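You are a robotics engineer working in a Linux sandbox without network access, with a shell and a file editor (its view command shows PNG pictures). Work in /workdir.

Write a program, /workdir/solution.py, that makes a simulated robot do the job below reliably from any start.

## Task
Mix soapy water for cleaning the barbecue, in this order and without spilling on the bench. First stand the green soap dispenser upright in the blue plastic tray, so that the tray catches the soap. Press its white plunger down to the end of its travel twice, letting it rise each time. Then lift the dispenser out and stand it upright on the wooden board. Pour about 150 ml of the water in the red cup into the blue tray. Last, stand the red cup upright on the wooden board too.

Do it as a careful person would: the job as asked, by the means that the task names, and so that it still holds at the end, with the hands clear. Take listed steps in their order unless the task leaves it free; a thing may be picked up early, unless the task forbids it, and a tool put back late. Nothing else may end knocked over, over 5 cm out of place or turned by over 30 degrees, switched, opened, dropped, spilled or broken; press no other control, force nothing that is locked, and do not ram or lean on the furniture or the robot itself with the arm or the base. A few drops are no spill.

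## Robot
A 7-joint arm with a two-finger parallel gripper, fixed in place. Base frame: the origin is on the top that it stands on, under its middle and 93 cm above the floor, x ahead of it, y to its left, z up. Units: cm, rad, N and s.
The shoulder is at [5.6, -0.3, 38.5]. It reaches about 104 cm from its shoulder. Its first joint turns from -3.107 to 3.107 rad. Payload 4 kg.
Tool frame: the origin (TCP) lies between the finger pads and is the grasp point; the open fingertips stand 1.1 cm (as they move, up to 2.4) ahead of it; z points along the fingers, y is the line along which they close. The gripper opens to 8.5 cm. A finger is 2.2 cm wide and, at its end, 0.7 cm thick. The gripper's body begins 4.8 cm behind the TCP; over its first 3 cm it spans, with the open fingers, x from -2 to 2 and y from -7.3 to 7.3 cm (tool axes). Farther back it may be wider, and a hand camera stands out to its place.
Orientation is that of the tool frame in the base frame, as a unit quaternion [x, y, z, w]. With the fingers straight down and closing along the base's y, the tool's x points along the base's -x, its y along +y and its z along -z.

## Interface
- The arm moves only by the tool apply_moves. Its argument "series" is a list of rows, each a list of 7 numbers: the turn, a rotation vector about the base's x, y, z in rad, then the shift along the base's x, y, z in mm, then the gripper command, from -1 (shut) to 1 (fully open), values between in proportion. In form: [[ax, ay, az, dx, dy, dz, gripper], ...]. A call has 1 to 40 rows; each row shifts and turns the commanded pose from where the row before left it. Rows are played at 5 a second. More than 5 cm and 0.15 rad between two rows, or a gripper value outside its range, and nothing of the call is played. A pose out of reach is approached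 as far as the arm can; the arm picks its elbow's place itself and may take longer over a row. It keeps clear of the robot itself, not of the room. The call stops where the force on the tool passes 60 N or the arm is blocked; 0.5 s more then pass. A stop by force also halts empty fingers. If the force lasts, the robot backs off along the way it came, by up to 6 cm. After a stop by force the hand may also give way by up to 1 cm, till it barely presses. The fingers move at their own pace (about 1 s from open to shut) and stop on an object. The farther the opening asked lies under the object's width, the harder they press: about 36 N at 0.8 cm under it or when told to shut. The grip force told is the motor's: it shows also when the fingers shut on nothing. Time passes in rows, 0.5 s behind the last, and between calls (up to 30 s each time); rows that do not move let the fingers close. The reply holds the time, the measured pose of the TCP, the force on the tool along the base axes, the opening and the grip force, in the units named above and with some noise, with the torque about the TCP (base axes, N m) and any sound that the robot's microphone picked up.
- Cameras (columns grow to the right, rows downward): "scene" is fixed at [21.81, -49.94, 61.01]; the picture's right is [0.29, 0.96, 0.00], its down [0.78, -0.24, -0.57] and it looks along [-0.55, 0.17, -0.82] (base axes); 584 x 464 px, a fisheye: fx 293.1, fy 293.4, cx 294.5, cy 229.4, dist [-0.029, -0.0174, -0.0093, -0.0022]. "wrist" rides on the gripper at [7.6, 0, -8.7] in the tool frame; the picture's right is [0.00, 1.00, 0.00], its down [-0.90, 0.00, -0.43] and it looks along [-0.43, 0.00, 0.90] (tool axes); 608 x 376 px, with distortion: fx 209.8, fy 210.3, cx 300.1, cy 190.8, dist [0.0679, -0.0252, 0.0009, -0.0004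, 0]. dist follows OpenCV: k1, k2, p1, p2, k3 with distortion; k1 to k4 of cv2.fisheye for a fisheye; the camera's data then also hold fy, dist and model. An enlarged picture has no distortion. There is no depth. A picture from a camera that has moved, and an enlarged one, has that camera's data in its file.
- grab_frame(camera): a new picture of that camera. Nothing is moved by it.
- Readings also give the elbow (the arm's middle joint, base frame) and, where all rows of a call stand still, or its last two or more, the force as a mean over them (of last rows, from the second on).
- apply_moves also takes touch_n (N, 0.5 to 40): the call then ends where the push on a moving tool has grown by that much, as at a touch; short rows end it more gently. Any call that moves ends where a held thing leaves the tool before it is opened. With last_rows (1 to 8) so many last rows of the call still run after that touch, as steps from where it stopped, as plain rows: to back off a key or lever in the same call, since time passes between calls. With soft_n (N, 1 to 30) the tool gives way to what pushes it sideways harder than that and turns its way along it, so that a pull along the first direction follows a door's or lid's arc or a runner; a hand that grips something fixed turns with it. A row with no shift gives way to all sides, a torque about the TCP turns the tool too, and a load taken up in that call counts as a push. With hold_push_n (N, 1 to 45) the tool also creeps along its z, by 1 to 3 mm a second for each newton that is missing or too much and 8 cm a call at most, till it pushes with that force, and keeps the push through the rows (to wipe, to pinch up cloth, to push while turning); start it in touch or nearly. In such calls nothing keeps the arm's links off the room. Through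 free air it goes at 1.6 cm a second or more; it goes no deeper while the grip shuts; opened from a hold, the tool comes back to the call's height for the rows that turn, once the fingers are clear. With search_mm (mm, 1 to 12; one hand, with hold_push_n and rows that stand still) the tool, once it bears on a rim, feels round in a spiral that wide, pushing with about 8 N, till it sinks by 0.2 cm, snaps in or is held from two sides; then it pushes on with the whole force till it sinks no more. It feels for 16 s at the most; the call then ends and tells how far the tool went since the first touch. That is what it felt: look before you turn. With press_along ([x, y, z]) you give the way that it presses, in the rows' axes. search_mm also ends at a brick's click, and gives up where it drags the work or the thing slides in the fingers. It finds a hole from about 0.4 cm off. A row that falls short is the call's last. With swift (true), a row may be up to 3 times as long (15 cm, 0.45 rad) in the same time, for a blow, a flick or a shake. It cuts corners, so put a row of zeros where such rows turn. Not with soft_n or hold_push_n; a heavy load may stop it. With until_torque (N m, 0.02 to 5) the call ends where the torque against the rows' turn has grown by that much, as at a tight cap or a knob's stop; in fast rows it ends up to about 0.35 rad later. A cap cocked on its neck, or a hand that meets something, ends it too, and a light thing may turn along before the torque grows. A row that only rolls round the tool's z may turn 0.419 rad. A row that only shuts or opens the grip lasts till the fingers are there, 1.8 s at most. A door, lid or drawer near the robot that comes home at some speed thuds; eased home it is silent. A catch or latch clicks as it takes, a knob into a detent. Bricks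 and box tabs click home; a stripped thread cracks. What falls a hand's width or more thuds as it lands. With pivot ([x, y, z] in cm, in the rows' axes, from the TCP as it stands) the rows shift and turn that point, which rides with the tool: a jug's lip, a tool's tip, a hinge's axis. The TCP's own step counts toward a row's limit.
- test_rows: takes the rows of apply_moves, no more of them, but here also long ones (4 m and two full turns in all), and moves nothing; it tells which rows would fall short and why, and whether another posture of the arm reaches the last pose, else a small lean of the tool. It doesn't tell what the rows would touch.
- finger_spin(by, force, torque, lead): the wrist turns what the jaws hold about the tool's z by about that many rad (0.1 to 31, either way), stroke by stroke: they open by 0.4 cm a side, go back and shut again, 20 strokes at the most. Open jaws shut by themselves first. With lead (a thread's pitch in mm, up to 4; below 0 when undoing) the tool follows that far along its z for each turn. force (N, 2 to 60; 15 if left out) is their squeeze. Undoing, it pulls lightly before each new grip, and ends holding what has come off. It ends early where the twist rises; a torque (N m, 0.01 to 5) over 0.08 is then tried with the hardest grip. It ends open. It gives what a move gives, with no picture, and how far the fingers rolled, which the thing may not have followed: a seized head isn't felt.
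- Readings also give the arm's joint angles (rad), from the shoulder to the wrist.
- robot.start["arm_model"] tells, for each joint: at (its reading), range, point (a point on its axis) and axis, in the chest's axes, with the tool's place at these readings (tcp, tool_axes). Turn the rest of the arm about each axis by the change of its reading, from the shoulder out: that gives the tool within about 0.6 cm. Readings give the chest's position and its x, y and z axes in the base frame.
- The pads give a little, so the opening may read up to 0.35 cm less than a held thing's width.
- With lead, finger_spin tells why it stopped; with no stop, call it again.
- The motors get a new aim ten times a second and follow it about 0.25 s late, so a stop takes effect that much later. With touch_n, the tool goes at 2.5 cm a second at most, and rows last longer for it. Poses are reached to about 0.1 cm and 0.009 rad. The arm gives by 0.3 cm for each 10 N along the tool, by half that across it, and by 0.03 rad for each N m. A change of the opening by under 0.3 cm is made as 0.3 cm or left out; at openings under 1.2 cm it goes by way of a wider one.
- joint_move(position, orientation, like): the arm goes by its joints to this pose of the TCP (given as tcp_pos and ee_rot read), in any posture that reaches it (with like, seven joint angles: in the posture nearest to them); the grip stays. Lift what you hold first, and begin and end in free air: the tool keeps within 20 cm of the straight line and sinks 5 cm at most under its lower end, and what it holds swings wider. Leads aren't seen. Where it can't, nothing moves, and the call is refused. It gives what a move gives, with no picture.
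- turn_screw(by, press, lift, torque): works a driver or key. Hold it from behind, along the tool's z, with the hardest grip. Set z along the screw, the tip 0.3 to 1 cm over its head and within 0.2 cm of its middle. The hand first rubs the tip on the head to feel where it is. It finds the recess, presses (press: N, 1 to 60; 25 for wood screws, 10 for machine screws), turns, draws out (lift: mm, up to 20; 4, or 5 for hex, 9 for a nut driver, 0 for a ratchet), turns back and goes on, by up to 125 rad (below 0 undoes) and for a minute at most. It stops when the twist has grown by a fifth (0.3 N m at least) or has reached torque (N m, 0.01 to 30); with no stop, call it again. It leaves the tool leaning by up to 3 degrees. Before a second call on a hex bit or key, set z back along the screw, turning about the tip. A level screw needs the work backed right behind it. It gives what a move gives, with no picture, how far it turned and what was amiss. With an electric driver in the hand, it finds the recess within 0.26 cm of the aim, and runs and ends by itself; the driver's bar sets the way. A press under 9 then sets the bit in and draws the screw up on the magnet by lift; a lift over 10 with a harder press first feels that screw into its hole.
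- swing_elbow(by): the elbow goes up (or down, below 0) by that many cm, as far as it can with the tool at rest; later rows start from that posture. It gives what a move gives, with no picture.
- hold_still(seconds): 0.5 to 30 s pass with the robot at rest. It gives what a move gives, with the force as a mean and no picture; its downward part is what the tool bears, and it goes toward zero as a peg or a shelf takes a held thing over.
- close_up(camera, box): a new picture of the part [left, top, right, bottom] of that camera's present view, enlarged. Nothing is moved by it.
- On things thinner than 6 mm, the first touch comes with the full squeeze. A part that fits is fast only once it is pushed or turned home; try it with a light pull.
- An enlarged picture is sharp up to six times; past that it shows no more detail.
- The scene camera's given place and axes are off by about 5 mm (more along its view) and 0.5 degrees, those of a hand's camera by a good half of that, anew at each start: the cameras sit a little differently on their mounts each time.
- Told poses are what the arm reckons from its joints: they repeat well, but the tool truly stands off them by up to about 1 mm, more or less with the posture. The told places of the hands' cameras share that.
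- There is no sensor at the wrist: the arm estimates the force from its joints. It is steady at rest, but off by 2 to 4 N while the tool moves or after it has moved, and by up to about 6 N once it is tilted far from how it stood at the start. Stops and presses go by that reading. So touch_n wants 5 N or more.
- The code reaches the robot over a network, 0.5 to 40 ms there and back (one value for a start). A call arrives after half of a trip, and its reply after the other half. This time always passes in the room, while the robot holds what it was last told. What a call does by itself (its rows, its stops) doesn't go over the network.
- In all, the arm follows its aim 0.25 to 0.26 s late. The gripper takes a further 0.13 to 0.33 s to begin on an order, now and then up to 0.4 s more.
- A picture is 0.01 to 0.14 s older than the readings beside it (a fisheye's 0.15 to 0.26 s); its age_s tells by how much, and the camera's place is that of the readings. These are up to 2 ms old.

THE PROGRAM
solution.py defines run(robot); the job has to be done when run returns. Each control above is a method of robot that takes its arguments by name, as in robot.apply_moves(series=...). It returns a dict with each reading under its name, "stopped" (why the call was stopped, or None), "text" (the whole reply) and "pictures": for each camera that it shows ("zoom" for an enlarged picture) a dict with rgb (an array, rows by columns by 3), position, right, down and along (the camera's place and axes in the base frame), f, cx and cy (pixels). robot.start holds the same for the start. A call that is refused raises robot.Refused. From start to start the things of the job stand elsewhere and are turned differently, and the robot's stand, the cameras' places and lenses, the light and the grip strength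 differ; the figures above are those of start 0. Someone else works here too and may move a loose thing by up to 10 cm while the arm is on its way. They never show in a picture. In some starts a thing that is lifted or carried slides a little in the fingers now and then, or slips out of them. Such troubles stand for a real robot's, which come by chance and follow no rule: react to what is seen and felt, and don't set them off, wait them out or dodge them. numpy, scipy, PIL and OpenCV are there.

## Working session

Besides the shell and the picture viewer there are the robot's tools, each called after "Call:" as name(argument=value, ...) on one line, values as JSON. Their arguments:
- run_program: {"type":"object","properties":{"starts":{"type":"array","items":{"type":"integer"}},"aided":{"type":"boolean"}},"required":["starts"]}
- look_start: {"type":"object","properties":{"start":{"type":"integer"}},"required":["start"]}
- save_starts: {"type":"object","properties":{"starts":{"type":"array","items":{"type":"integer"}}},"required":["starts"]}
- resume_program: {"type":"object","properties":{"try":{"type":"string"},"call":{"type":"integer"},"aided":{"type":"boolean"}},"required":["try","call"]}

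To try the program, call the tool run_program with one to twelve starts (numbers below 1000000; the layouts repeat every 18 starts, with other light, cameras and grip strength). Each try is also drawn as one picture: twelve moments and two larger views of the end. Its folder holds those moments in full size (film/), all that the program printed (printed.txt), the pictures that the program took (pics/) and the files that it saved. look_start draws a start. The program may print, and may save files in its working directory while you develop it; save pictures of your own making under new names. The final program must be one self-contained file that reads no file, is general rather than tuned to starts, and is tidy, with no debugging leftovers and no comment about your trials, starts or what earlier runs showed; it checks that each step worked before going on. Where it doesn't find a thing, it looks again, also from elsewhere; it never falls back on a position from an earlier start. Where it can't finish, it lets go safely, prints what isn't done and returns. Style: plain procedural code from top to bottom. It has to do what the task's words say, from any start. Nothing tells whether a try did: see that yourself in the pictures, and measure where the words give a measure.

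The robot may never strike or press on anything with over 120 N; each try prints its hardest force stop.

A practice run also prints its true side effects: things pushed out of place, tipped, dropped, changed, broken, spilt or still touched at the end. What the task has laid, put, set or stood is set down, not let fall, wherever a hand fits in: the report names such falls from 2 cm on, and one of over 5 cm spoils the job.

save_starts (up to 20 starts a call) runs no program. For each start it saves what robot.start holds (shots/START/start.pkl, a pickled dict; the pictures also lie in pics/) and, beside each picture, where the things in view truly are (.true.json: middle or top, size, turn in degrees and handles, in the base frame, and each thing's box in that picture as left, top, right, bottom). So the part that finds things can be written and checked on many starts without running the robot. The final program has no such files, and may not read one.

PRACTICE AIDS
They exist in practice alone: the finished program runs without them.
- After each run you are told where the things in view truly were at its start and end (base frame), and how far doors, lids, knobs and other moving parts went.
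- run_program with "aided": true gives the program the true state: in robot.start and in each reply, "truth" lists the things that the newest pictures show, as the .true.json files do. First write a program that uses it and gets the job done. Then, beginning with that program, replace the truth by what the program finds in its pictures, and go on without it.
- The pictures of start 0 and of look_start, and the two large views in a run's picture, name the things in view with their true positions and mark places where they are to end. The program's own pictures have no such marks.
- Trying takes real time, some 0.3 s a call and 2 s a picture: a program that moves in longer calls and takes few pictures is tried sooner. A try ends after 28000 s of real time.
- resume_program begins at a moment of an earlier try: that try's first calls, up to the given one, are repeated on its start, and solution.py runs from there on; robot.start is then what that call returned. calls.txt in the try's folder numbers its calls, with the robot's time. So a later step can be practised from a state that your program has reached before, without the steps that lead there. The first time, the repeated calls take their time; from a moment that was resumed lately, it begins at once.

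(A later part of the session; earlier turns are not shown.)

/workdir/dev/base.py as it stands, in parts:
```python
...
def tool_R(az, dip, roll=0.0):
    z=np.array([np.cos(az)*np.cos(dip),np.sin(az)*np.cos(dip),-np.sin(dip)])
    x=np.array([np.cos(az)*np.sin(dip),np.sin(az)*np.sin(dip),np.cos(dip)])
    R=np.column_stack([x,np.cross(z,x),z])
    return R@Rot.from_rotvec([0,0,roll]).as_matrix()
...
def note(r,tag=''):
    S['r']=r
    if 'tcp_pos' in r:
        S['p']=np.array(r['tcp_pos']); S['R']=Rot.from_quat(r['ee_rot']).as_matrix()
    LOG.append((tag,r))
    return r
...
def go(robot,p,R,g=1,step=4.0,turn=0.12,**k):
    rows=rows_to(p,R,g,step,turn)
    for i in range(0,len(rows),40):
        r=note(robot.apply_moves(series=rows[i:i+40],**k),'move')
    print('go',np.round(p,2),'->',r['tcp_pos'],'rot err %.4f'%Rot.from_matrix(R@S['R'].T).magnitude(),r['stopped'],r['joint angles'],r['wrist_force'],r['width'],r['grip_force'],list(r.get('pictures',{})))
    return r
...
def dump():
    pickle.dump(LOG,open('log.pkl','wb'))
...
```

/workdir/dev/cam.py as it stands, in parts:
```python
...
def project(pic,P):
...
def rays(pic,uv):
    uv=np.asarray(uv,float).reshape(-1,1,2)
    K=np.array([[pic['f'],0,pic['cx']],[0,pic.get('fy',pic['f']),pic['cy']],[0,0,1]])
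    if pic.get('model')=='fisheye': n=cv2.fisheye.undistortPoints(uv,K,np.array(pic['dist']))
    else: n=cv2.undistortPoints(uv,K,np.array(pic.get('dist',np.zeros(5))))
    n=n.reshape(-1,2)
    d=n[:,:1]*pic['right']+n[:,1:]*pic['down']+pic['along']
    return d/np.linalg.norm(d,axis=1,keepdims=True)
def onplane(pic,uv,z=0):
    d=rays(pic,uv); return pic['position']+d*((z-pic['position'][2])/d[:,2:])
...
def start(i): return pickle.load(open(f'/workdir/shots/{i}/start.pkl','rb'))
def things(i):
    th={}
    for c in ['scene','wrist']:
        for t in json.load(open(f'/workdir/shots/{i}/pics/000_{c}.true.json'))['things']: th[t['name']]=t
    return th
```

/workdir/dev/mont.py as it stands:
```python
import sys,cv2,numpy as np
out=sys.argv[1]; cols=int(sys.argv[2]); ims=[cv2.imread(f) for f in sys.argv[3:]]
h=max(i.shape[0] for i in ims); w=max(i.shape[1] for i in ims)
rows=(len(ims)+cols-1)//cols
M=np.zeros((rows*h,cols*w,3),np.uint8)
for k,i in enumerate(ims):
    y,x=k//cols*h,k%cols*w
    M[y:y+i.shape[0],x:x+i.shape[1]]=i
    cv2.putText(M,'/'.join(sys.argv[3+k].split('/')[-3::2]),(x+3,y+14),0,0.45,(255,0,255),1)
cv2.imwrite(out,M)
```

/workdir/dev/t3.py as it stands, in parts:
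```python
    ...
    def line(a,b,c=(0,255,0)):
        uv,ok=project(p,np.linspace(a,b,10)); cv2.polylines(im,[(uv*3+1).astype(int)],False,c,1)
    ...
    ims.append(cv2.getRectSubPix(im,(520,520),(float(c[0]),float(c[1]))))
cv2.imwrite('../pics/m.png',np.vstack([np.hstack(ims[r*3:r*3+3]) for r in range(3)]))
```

```bash
cd /workdir; cat dev/base.py > solution.py; cat >> solution.py <<'E'
def run(robot):
    note(robot.start,'start'); rad=np.radians
    r=note(robot.joint_move(position=[55,0,35],orientation=Rot.from_matrix(tool_R(0,rad(40))).as_quat().tolist(),like=[0,0.2,0,2.3,0,-0.2,0]),'jm')
    for p,az,dip in (([75,0,45],0,-10),([75,-5,55],-10,-40),([70,-15,55],-40,-40),([60,-15,55],-80,-35),([45,-12,55],-110,-30),([80,-10,50],-70,-30),([90,-15,35],-20,0),([85,10,35],-15,10)):
        r=go(robot,p,tool_R(rad(az),rad(dip)))
        note(robot.grab_frame(camera='wrist'),'up')
    dump()
E
```

```text
(no output)
```

Call:
run_program(starts=[71], aided=true)

```text
start 71: the program ran to its end; ended at 25 s after 17 calls; force stops 0; side effects: none; picture: runs/008_start71/film.png
truly, at the start (base frame, cm): dish soap dispenser middle [90.1, 2.2, 6.6], turned 119.0 degrees; blue plastic tray middle [55.3, 10.4, 2.8], turned -179.0 degrees; dish soap pump middle [91.2, 2.8, 16.5], slid to -0.0 (shut 0.0, open 1.3); wooden board middle [27.8, -10.5, 1.1], turned -80.0 degrees; plastic cup middle [95.5, -13.7, 5.0], turned 130.0 degrees
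truly, at the end (base frame, cm): dish soap dispenser middle [90.1, 2.2, 6.6], turned 119.0 degrees; blue plastic tray middle [55.3, 10.4, 2.8], turned -179.0 degrees; dish soap pump middle [91.2, 2.8, 16.5], slid to -0.0 (shut 0.0, open 1.3); wooden board middle [27.8, -10.5, 1.1], turned -80.0 degrees; plastic cup middle [95.5, -13.7, 5.0], turned 130.0 degrees
truly, parts that move: dish soap pump slides from 0 (shut) to 13 (open) mm: -0 at the start, -0 to -0 on the way, -0 at the end
go [75  0 45] -> [74.98, 0.09, 45.07] rot err 0.0088 None [0.009, 0.744, 0.014, 2.073, 0.0, -1.421, 0.0] [-1.2, 3.4, -2.7] 8.51 0.1 []
go [75 -5 55] -> [74.98, -5.04, 54.97] rot err 0.0077 None [0.002, 0.913, 0.031, 1.829, -0.147, -1.864, 0.035] [-0.7, 4.5, -3.1] 8.51 0.0 []
go [ 70 -15  55] -> [69.96, -14.98, 54.99] rot err 0.0041 None [0.0, 0.916, -0.002, 1.824, -0.553, -1.941, 0.274] [-1.1, 5.3, -0.2] 8.51 0.0 []
go [ 60 -15  55] -> [60.04, -14.95, 54.95] rot err 0.0049 None [0.374, 0.942, 0.288, 1.653, -1.377, -1.902, 0.609] [-0.6, 5.0, -1.4] 8.51 0.1 []
go [ 45 -12  55] -> [44.96, -11.94, 55.02] rot err 0.0041 None [0.731, 1.005, 0.78, 1.696, -2.005, -1.827, 0.876] [-3.4, 3.8, -1.9] 8.51 0.1 []
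go [ 80 -10  50] -> [80.07, -9.95, 49.97] rot err 0.0150 None [0.48, 1.346, 0.747, 0.862, -1.716, -1.422, 0.983] [-2.8, 5.4, 0.3] 8.51 0.0 []
go [ 90 -15  35] -> [89.91, -15.01, 35.16] rot err 0.0081 None [0.276, 1.115, 0.663, 1.487, -0.333, -0.796, -0.37] [0.6, 3.4, -0.7] 8.51 0.1 []
go [85 10 35] -> [85.02, 9.95, 34.96] rot err 0.0049 None [0.778, 1.018, 0.77, 1.581, -0.768, -0.487, -0.068] [1.2, 3.1, -1.7] 8.51 0.1 []
```

Call:
save_starts(starts=[18,19,20,21,22,23,24,25,26,27,28,29,30,31,32,33,34,35,36,37])

```text
shots/18: start.pkl, pics/000_scene.true.json, pics/000_wrist.true.json
shots/19: start.pkl, pics/000_scene.true.json, pics/000_wrist.true.json
shots/20: start.pkl, pics/000_scene.true.json, pics/000_wrist.true.json
shots/21: start.pkl, pics/000_scene.true.json, pics/000_wrist.true.json
shots/22: start.pkl, pics/000_scene.true.json, pics/000_wrist.true.json
shots/23: start.pkl, pics/000_scene.true.json, pics/000_wrist.true.json
shots/24: start.pkl, pics/000_scene.true.json, pics/000_wrist.true.json
shots/25: start.pkl, pics/000_scene.true.json, pics/000_wrist.true.json
shots/26: start.pkl, pics/000_scene.true.json, pics/000_wrist.true.json
shots/27: start.pkl, pics/000_scene.true.json, pics/000_wrist.true.json
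shots/28: start.pkl, pics/000_scene.true.json, pics/000_wrist.true.json
shots/29: start.pkl, pics/000_scene.true.json, pics/000_wrist.true.json
shots/30: start.pkl, pics/000_scene.true.json, pics/000_wrist.true.json
shots/31: start.pkl, pics/000_scene.true.json, pics/000_wrist.true.json
shots/32: start.pkl, pics/000_scene.true.json, pics/000_wrist.true.json
shots/33: start.pkl, pics/000_scene.true.json, pics/000_wrist.true.json
shots/34: start.pkl, pics/000_scene.true.json, pics/000_wrist.true.json
shots/35: start.pkl, pics/000_scene.true.json, pics/000_wrist.true.json
shots/36: start.pkl, pics/000_scene.true.json, pics/000_wrist.true.json
shots/37: start.pkl, pics/000_scene.true.json, pics/000_wrist.true.json
```

Call:
save_starts(starts=[38,39,40,41,42,43,44,45,46,47,48,49,50,51,52,53,54,55,56,57])

```text
shots/38: start.pkl, pics/000_scene.true.json, pics/000_wrist.true.json
shots/39: start.pkl, pics/000_scene.true.json, pics/000_wrist.true.json
shots/40: start.pkl, pics/000_scene.true.json, pics/000_wrist.true.json
shots/41: start.pkl, pics/000_scene.true.json, pics/000_wrist.true.json
shots/42: start.pkl, pics/000_scene.true.json, pics/000_wrist.true.json
shots/43: start.pkl, pics/000_scene.true.json, pics/000_wrist.true.json
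shots/44: start.pkl, pics/000_scene.true.json, pics/000_wrist.true.json
shots/45: start.pkl, pics/000_scene.true.json, pics/000_wrist.true.json
shots/46: start.pkl, pics/000_scene.true.json, pics/000_wrist.true.json
shots/47: start.pkl, pics/000_scene.true.json, pics/000_wrist.true.json
shots/48: start.pkl, pics/000_scene.true.json, pics/000_wrist.true.json
shots/49: start.pkl, pics/000_scene.true.json, pics/000_wrist.true.json
shots/50: start.pkl, pics/000_scene.true.json, pics/000_wrist.true.json
shots/51: start.pkl, pics/000_scene.true.json, pics/000_wrist.true.json
shots/52: start.pkl, pics/000_scene.true.json, pics/000_wrist.true.json
shots/53: start.pkl, pics/000_scene.true.json, pics/000_wrist.true.json
shots/54: start.pkl, pics/000_scene.true.json, pics/000_wrist.true.json
shots/55: start.pkl, pics/000_scene.true.json, pics/000_wrist.true.json
shots/56: start.pkl, pics/000_scene.true.json, pics/000_wrist.true.json
shots/57: start.pkl, pics/000_scene.true.json, pics/000_wrist.true.json
```

Call:
save_starts(starts=[58,59,60,61,62,63,64,65,66,67,68,69,70,71,72,73,74,75,76,77])

```text
shots/58: start.pkl, pics/000_scene.true.json, pics/000_wrist.true.json
shots/59: start.pkl, pics/000_scene.true.json, pics/000_wrist.true.json
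shots/60: start.pkl, pics/000_scene.true.json, pics/000_wrist.true.json
shots/61: start.pkl, pics/000_scene.true.json, pics/000_wrist.true.json
shots/62: start.pkl, pics/000_scene.true.json, pics/000_wrist.true.json
shots/63: start.pkl, pics/000_scene.true.json, pics/000_wrist.true.json
shots/64: start.pkl, pics/000_scene.true.json, pics/000_wrist.true.json
shots/65: start.pkl, pics/000_scene.true.json, pics/000_wrist.true.json
shots/66: start.pkl, pics/000_scene.true.json, pics/000_wrist.true.json
shots/67: start.pkl, pics/000_scene.true.json, pics/000_wrist.true.json
shots/68: start.pkl, pics/000_scene.true.json, pics/000_wrist.true.json
shots/69: start.pkl, pics/000_scene.true.json, pics/000_wrist.true.json
shots/70: start.pkl, pics/000_scene.true.json, pics/000_wrist.true.json
shots/71: start.pkl, pics/000_scene.true.json, pics/000_wrist.true.json
shots/72: start.pkl, pics/000_scene.true.json, pics/000_wrist.true.json
shots/73: start.pkl, pics/000_scene.true.json, pics/000_wrist.true.json
shots/74: start.pkl, pics/000_scene.true.json, pics/000_wrist.true.json
shots/75: start.pkl, pics/000_scene.true.json, pics/000_wrist.true.json
shots/76: start.pkl, pics/000_scene.true.json, pics/000_wrist.true.json
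shots/77: start.pkl, pics/000_scene.true.json, pics/000_wrist.true.json
```

Call:
save_starts(starts=[78,79,80,81,82,83,84,85,86,87,88,89,90,91,92,93,94,95,96,97])

```text
shots/78: start.pkl, pics/000_scene.true.json, pics/000_wrist.true.json
shots/79: start.pkl, pics/000_scene.true.json, pics/000_wrist.true.json
shots/80: start.pkl, pics/000_scene.true.json, pics/000_wrist.true.json
shots/81: start.pkl, pics/000_scene.true.json, pics/000_wrist.true.json
shots/82: start.pkl, pics/000_scene.true.json, pics/000_wrist.true.json
shots/83: start.pkl, pics/000_scene.true.json, pics/000_wrist.true.json
shots/84: start.pkl, pics/000_scene.true.json, pics/000_wrist.true.json
shots/85: start.pkl, pics/000_scene.true.json, pics/000_wrist.true.json
shots/86: start.pkl, pics/000_scene.true.json, pics/000_wrist.true.json
shots/87: start.pkl, pics/000_scene.true.json, pics/000_wrist.true.json
shots/88: start.pkl, pics/000_scene.true.json, pics/000_wrist.true.json
shots/89: start.pkl, pics/000_scene.true.json, pics/000_wrist.true.json
shots/90: start.pkl, pics/000_scene.true.json, pics/000_wrist.true.json
shots/91: start.pkl, pics/000_scene.true.json, pics/000_wrist.true.json
shots/92: start.pkl, pics/000_scene.true.json, pics/000_wrist.true.json
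shots/93: start.pkl, pics/000_scene.true.json, pics/000_wrist.true.json
shots/94: start.pkl, pics/000_scene.true.json, pics/000_wrist.true.json
shots/95: start.pkl, pics/000_scene.true.json, pics/000_wrist.true.json
shots/96: start.pkl, pics/000_scene.true.json, pics/000_wrist.true.json
shots/97: start.pkl, pics/000_scene.true.json, pics/000_wrist.true.json
```

Call:
save_starts(starts=[98,99,100,101,102,103,104,105,106,107,108,109,110,111,112,113,114,115,116,125])

```text
shots/98: start.pkl, pics/000_scene.true.json, pics/000_wrist.true.json
shots/99: start.pkl, pics/000_scene.true.json, pics/000_wrist.true.json
shots/100: start.pkl, pics/000_scene.true.json, pics/000_wrist.true.json
shots/101: start.pkl, pics/000_scene.true.json, pics/000_wrist.true.json
shots/102: start.pkl, pics/000_scene.true.json, pics/000_wrist.true.json
shots/103: start.pkl, pics/000_scene.true.json, pics/000_wrist.true.json
shots/104: start.pkl, pics/000_scene.true.json, pics/000_wrist.true.json
shots/105: start.pkl, pics/000_scene.true.json, pics/000_wrist.true.json
shots/106: start.pkl, pics/000_scene.true.json, pics/000_wrist.true.json
shots/107: start.pkl, pics/000_scene.true.json, pics/000_wrist.true.json
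shots/108: start.pkl, pics/000_scene.true.json, pics/000_wrist.true.json
shots/109: start.pkl, pics/000_scene.true.json, pics/000_wrist.true.json
shots/110: start.pkl, pics/000_scene.true.json, pics/000_wrist.true.json
shots/111: start.pkl, pics/000_scene.true.json, pics/000_wrist.true.json
shots/112: start.pkl, pics/000_scene.true.json, pics/000_wrist.true.json
shots/113: start.pkl, pics/000_scene.true.json, pics/000_wrist.true.json
shots/114: start.pkl, pics/000_scene.true.json, pics/000_wrist.true.json
shots/115: start.pkl, pics/000_scene.true.json, pics/000_wrist.true.json
shots/116: start.pkl, pics/000_scene.true.json, pics/000_wrist.true.json
shots/125: start.pkl, pics/000_scene.true.json, pics/000_wrist.true.json
```

```bash
cd /workdir; python3 dev/mont.py pics/m.png 3 $(ls runs/008_start71/pics/*wrist.png | tail -8) runs/008_start71/pics/000_scene.png; cat runs/008_start71/printed.txt | cut -c1-150
```

```text
go [75  0 45] -> [74.98, 0.09, 45.07] rot err 0.0088 None [0.009, 0.744, 0.014, 2.073, 0.0, -1.421, 0.0] [-1.2, 3.4, -2.7] 8.51 0.1 []
go [75 -5 55] -> [74.98, -5.04, 54.97] rot err 0.0077 None [0.002, 0.913, 0.031, 1.829, -0.147, -1.864, 0.035] [-0.7, 4.5, -3.1] 8.51 0.0 []
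go [ 70 -15  55] -> [69.96, -14.98, 54.99] rot err 0.0041 None [0.0, 0.916, -0.002, 1.824, -0.553, -1.941, 0.274] [-1.1, 5.3, -0.2] 8.51 0.0 []
go [ 60 -15  55] -> [60.04, -14.95, 54.95] rot err 0.0049 None [0.374, 0.942, 0.288, 1.653, -1.377, -1.902, 0.609] [-0.6, 5.0, -1.4] 8.51 0.1 []
go [ 45 -12  55] -> [44.96, -11.94, 55.02] rot err 0.0041 None [0.731, 1.005, 0.78, 1.696, -2.005, -1.827, 0.876] [-3.4, 3.8, -1.9] 8.51 0.1 []
go [ 80 -10  50] -> [80.07, -9.95, 49.97] rot err 0.0150 None [0.48, 1.346, 0.747, 0.862, -1.716, -1.422, 0.983] [-2.8, 5.4, 0.3] 8.51 0.0 []
go [ 90 -15  35] -> [89.91, -15.01, 35.16] rot err 0.0081 None [0.276, 1.115, 0.663, 1.487, -0.333, -0.796, -0.37] [0.6, 3.4, -0.7] 8.51 0.1 []
go [85 10 35] -> [85.02, 9.95, 34.96] rot err 0.0049 None [0.778, 1.018, 0.77, 1.581, -0.768, -0.487, -0.068] [1.2, 3.1, -1.7] 8.51 0.1 []
```

View /workdir/pics/m.png

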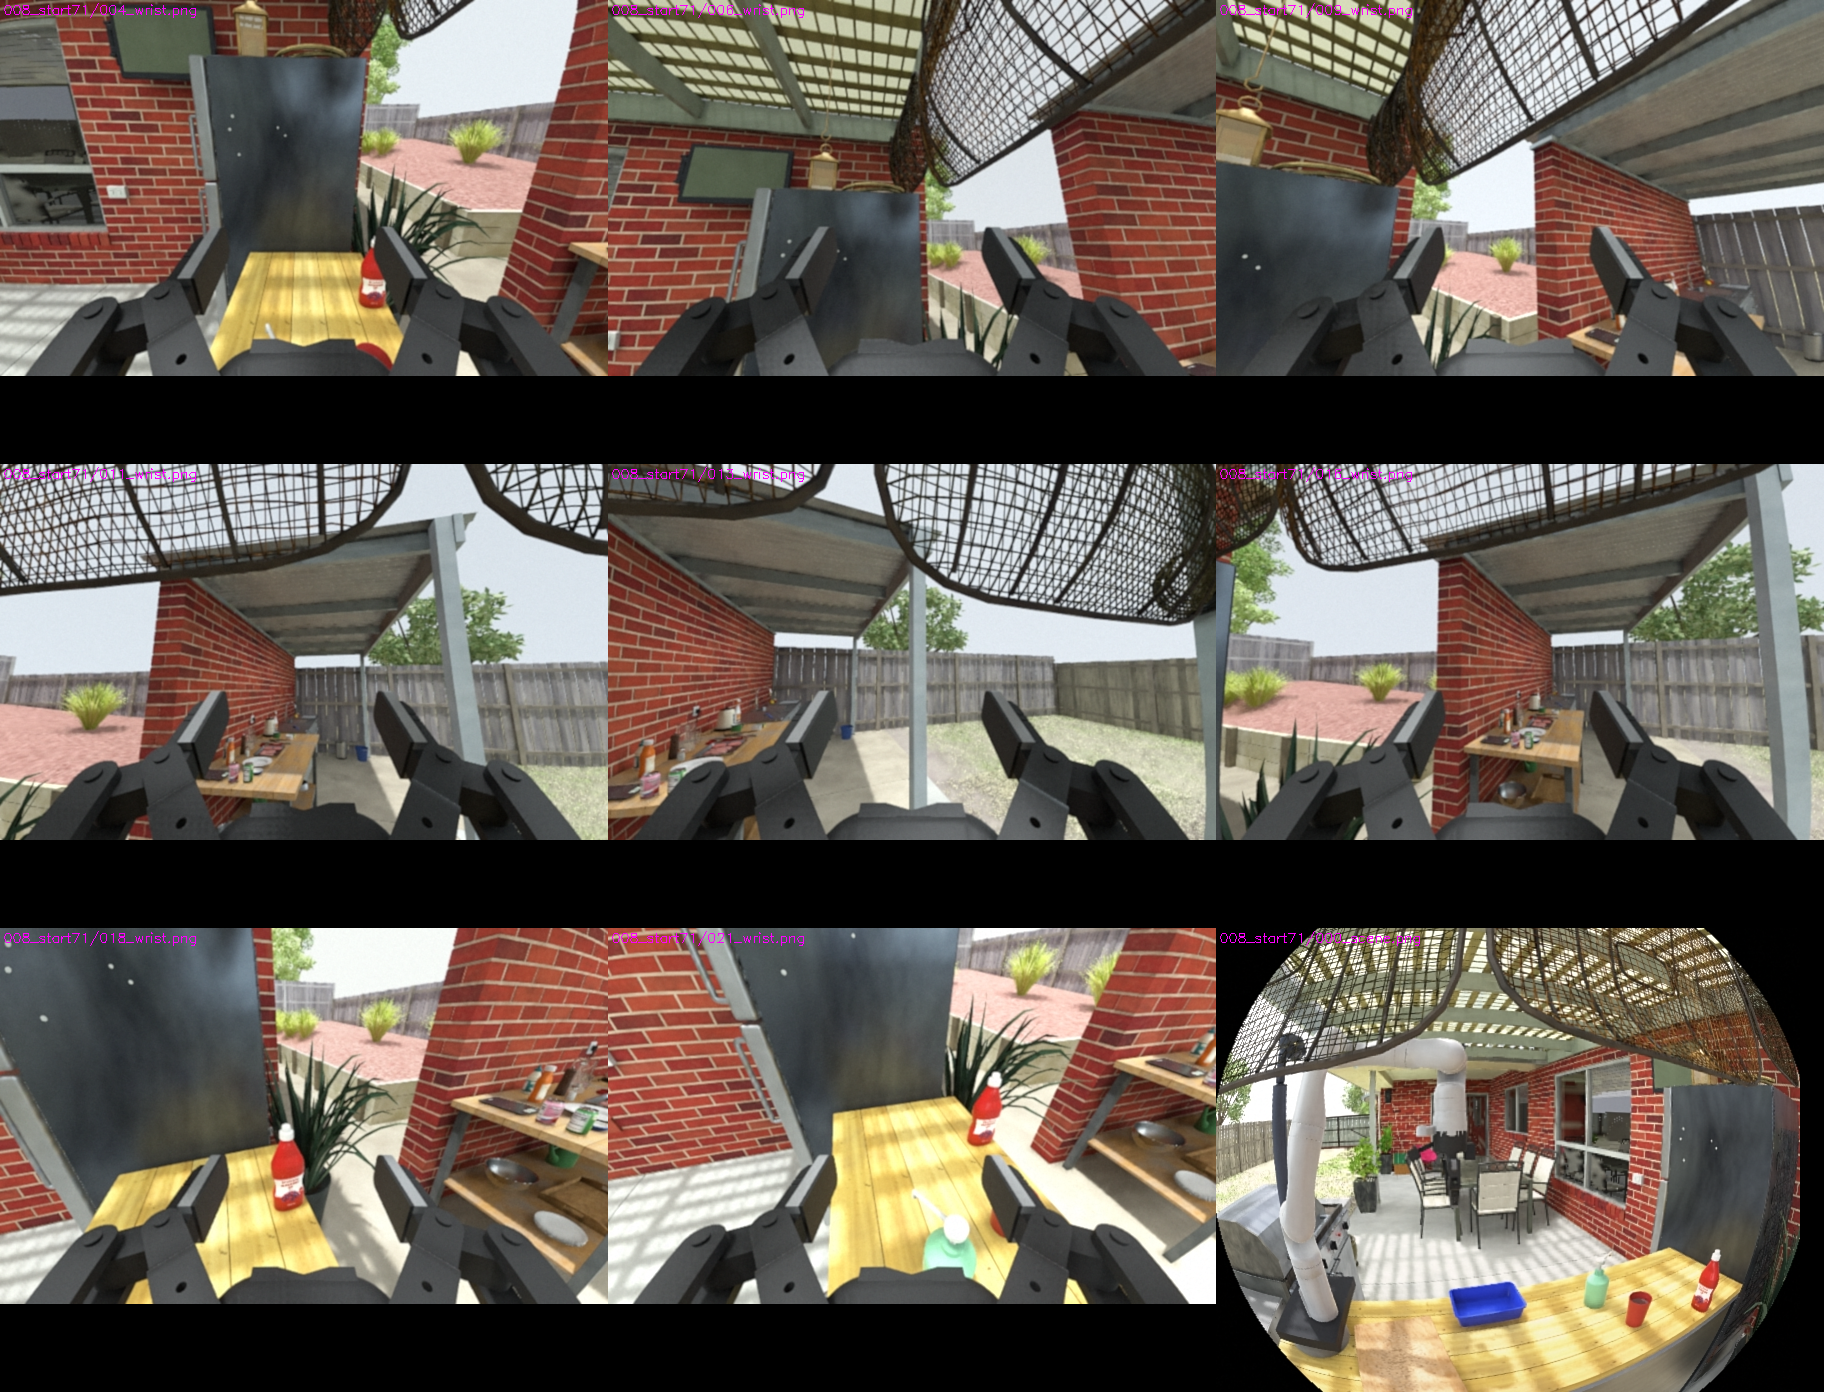

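```bash
cd /workdir/dev; cat > t5.py <<'E'
from cam import *
np.set_printoptions(precision=1,suppress=True,linewidth=200)
L=pickle.load(open('../runs/008_start71/log.pkl','rb'))
W=[r['pictures']['wrist'] for t,r in L if t=='up']; SC=L[0][1]['pictures']['scene']
def tri(obs):
    A=0;b=0
    for p,uv in obs:
        d=rays(p,[uv])[0]; M=np.eye(3)-np.outer(d,d); A=A+M; b=b+M@p['position']
    return np.linalg.solve(A,b)
def aty(p,uv,y):
    d=rays(p,[uv])[0]; return p['position']+d*(y-p['position'][1])/d[1]
for n,p,uv in [('mid w3',W[3],(200,112)),('mid w3b',W[3],(50,124)),('mid w5',W[5],(250,92)),('mid w2',W[2],(330,128)),('mid w1',W[1],(400,146)),('mid sc',SC,(400,112)),('bbq w4',W[4],(420,138)),('bbq w4b',W[4],(560,158)),('bbq sc',SC,(130,131)),('bbq sc',SC,(10,158))]:
    print(n,[aty(p,uv,y)[[0,2]] for y in (-27,-32,-37,-42,-47)])
print('gap corner',tri([(W[3],(402,25)),(W[4],(222,8))]))
print('fridge top outer',tri([(W[0],(365,58)),(W[1],(312,194)),(W[2],(184,184))]))
print('plant tip',tri([(W[0],(412,195)),(W[6],(335,110)),(W[7],(378,68))]))
print('plant base',tri([(W[6],(315,265)),(W[0],(385,275))]))
print('mast head',aty(SC,(75,118),17), aty(SC,(65,250),17))
print('bench',onplane(W[0],[(250,252),(352,252)]),onplane(W[7],[(228,185),(342,170)]))
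import glob
for f in sorted(glob.glob('../shots/*/start.pkl'),key=lambda s:int(s.split('/')[2])):
    s=pickle.load(open(f,'rb')); q=s['joint angles']
    if q[1]<0 or abs(q[2])>1.3: print(f.split('/')[2],int(f.split('/')[2])%18,s['tcp_pos'],q,s['elbow'])
E
python3 t5.py
```

```text
mid w3 [array([75.6, 71.1]), array([79.4, 74.3]), array([83.1, 77.5]), array([86.9, 80.7]), array([90.7, 83.9])]
mid w3b [array([99.7, 71.4]), array([108.7,  74.6]), array([117.6,  77.9]), array([126.5,  81.1]), array([135.4,  84.4])]
mid w5 [array([94.2, 70.1]), array([97.4, 73.4]), array([100.7,  76.6]), array([103.9,  79.8]), array([107.1,  83.1])]
mid w2 [array([78.2, 70.5]), array([82.5, 74.5]), array([86.9, 78.4]), array([91.3, 82.3]), array([95.7, 86.3])]
mid w1 [array([95.2, 72.4]), array([101.8,  76. ]), array([108.4,  79.6]), array([115. ,  83.1]), array([121.6,  86.7])]
mid sc [array([70.2, 74.2]), array([66.2, 72.5]), array([62.2, 70.8]), array([58.2, 69.1]), array([54.2, 67.3])]
bbq w4 [array([18.7, 68.7]), array([12.8, 70.9]), array([ 7. , 73.2]), array([ 1.1, 75.4]), array([-4.8, 77.6])]
bbq w4b [array([-22. ,  68.5]), array([-35.8,  70.7]), array([-49.6,  72.9]), array([-63.4,  75.1]), array([-77.2,  77.3])]
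bbq sc [array([29.9, 69.3]), array([31.3, 68.3]), array([32.6, 67.2]), array([34. , 66.1]), array([35.3, 65. ])]
bbq sc [array([ 5.6, 68.9]), array([10.1, 67.8]), array([14.7, 66.8]), array([19.3, 65.8]), array([23.9, 64.8])]
gap corner [ 49.4 -29.4  82.3]
fridge top outer [162.8 -26.2  80.2]
plant tip [133.4 -33.7  35.5]
plant base [ 98.7 -17.7  25.4]
mast head [-2.  17.  85.2] [-5.9 17.  45.9]
bench [[148.3  21.9   0. ]
 [148.8 -23.3   0. ]] [[147.8  20.9   0. ]
 [146.8 -24.5   0. ]]
8 8 [48.5, 2.83, 38.18] [-0.726, 0.784, -1.543, 1.546, 0.782, 1.566, 2.335] [27.1, -20.31, 68.8]
17 17 [40.78, -35.91, 33.72] [-0.099, 0.913, 1.529, 1.44, -0.913, 1.616, -1.6] [39.39, -4.51, 63.7]
29 11 [36.85, 7.73, 36.97] [-1.801, -0.63, -1.34, 1.885, -0.616, 1.449, -2.543] [10.81, 24.81, 72.09]
30 12 [43.49, 3.35, 41.72] [-2.142, -0.742, -1.335, 1.611, -0.724, 1.696, -2.367] [20.72, 24.8, 69.09]
33 15 [44.29, -2.58, 39.36] [-2.316, -0.768, -1.375, 1.651, -0.754, 1.646, -2.197] [25.4, 22.5, 68.3]
36 0 [44.7, 10.88, 37.84] [2.588, -1.058, 1.182, 1.681, 0.995, 1.848, 1.827] [37.41, -18.28, 59.6]
47 11 [45.95, 2.6, 36.78] [2.271, -0.763, 1.515, 1.716, 0.764, 1.503, 2.3] [25.3, -21.1, 69.3]
53 17 [37.43, 2.81, 45.08] [-1.932, -0.606, -1.204, 1.677, -0.56, 1.688, -2.417] [13.79, 23.23, 72.7]
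68 14 [54.33, -1.63, 38.86] [-2.529, -0.805, -1.665, 1.332, -0.805, 1.667, -2.421] [30.4, 18.7, 67.21]
79 7 [45.81, 22.21, 33.74] [-0.209, 0.833, -1.41, 1.541, 0.824, 1.473, 1.913] [35.79, -7.4, 67.28]
83 11 [45.98, 2.84, 36.88] [2.278, -0.761, 1.515, 1.712, 0.763, 1.504, 2.292] [25.4, -21.0, 69.4]
89 17 [37.46, -2.68, 46.12] [-2.049, -0.494, -1.281, 1.648, -0.475, 1.641, -2.372] [14.6, 18.71, 75.2]
92 2 [37.39, -4.53, 46.47] [1.792, -0.606, 1.19, 1.686, 0.559, 1.688, 2.539] [12.1, -22.68, 73.41]
98 8 [37.62, -0.71, 45.99] [-2.014, -0.548, -1.237, 1.651, -0.518, 1.672, -2.37] [14.7, 20.71, 74.11]
125 17 [31.83, -33.2, 41.63] [1.463, -1.045, 1.138, 1.531, 1.014, 1.96, 3.058] [3.01, -36.02, 60.1]
```

```bash
cd /workdir/dev; cat > t6.py <<'E'
from cam import *
import glob
np.set_printoptions(precision=2,suppress=True,linewidth=200)
ids=sorted(int(f.split('/')[2]) for f in glob.glob('../shots/*/start.pkl'))
TH={}
for i in ids: TH.setdefault(i%18,{}).update(things(i))
pickle.dump(TH,open('TH.pkl','wb'))
import matplotlib
E
python3 t6.py; cat > t6.py <<'E'
from cam import *
import glob
ids=sorted(int(f.split('/')[2]) for f in glob.glob('../shots/*/start.pkl'))
TH=pickle.load(open('TH.pkl','rb'))
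print({k:(v['washing-up liquid']['centre'][:2] if 'washing-up liquid' in v else None) for k,v in TH.items()})
rng=np.random.default_rng(0)
acc={k:[] for k in ['board','tray','cup','disp','all']}
for i in ids:
    s=start(i); th=TH[i%18]
    for c,p in s['pictures'].items():
        def samp(k,P):
            uv,ok=project(p,P); h,w=p['rgb'].shape[:2]
            ok&=(uv[:,0]>0)&(uv[:,0]<w-1)&(uv[:,1]>0)&(uv[:,1]<(h-1 if c=='scene' else 215))
            acc[k].append(p['rgb'][uv[ok,1].round().astype(int),uv[ok,0].round().astype(int)])
        for k,n,ex,z in [('board','wooden board',(15,10,0),2.2),('tray','blue plastic tray',(7,4,1),4),('cup','plastic cup',(1,1,3),4.5),('disp','dish soap dispenser',(1.5,1.5,3),7)]:
            t=th[n]; a=np.radians(t['yaw']); L=rng.uniform(-1,1,(200,3))*ex
            samp(k,np.stack([t['centre'][0]+L[:,0]*np.cos(a)-L[:,1]*np.sin(a),t['centre'][1]+L[:,0]*np.sin(a)+L[:,1]*np.cos(a),z+L[:,2]],1))
        acc['all'].append(p['rgb'].reshape(-1,3)[rng.integers(0,200000,1500)])
ims=[]
for k,v in acc.items():
    v=np.concatenate(v); hsv=cv2.cvtColor((v[None]/255).astype('f4'),cv2.COLOR_RGB2HSV)[0]; hsv=hsv[hsv[:,2]>0.15]
    H=np.histogram2d(hsv[:,1],(hsv[:,0]+30)%360,bins=[100,360],range=[[0,1],[0,360]])[0]
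    im=cv2.applyColorMap((np.log1p(H)/np.log1p(H.max())*255).astype('u1')[::-1],cv2.COLORMAP_INFERNO); im=cv2.resize(im,None,fx=4,fy=2,interpolation=0)
    for h in range(0,330,10): cv2.line(im,((h+30)*4,0),((h+30)*4,8 if h%30 else 200),(90,90,90),1); cv2.putText(im,str(h),((h+30)*4,18),0,.35,(255,255,255))
    cv2.putText(im,k,(5,50),0,.7,(255,255,255)); ims.append(im)
cv2.imwrite('../pics/m.png',np.vstack(ims))
E
python3 t6.py
```

```text
{0: None, 1: [-18.3, 17.0], 2: [24.6, 10.7], 3: [5.0, 32.3], 4: [-16.5, 11.8], 5: [-16.1, 12.2], 6: None, 7: [28.5, 65.0], 8: [-14.7, 25.0], 9: [25.0, 66.9], 10: None, 11: [18.7, 25.7], 12: None, 13: None, 14: [25.0, 65.2], 15: None, 16: [23.3, 12.0], 17: None}Traceback (most recent call last):
  File "/workdir/dev/t6.py", line 8, in <module>
    import matplotlib
ModuleNotFoundError: No module named 'matplotlib'
```

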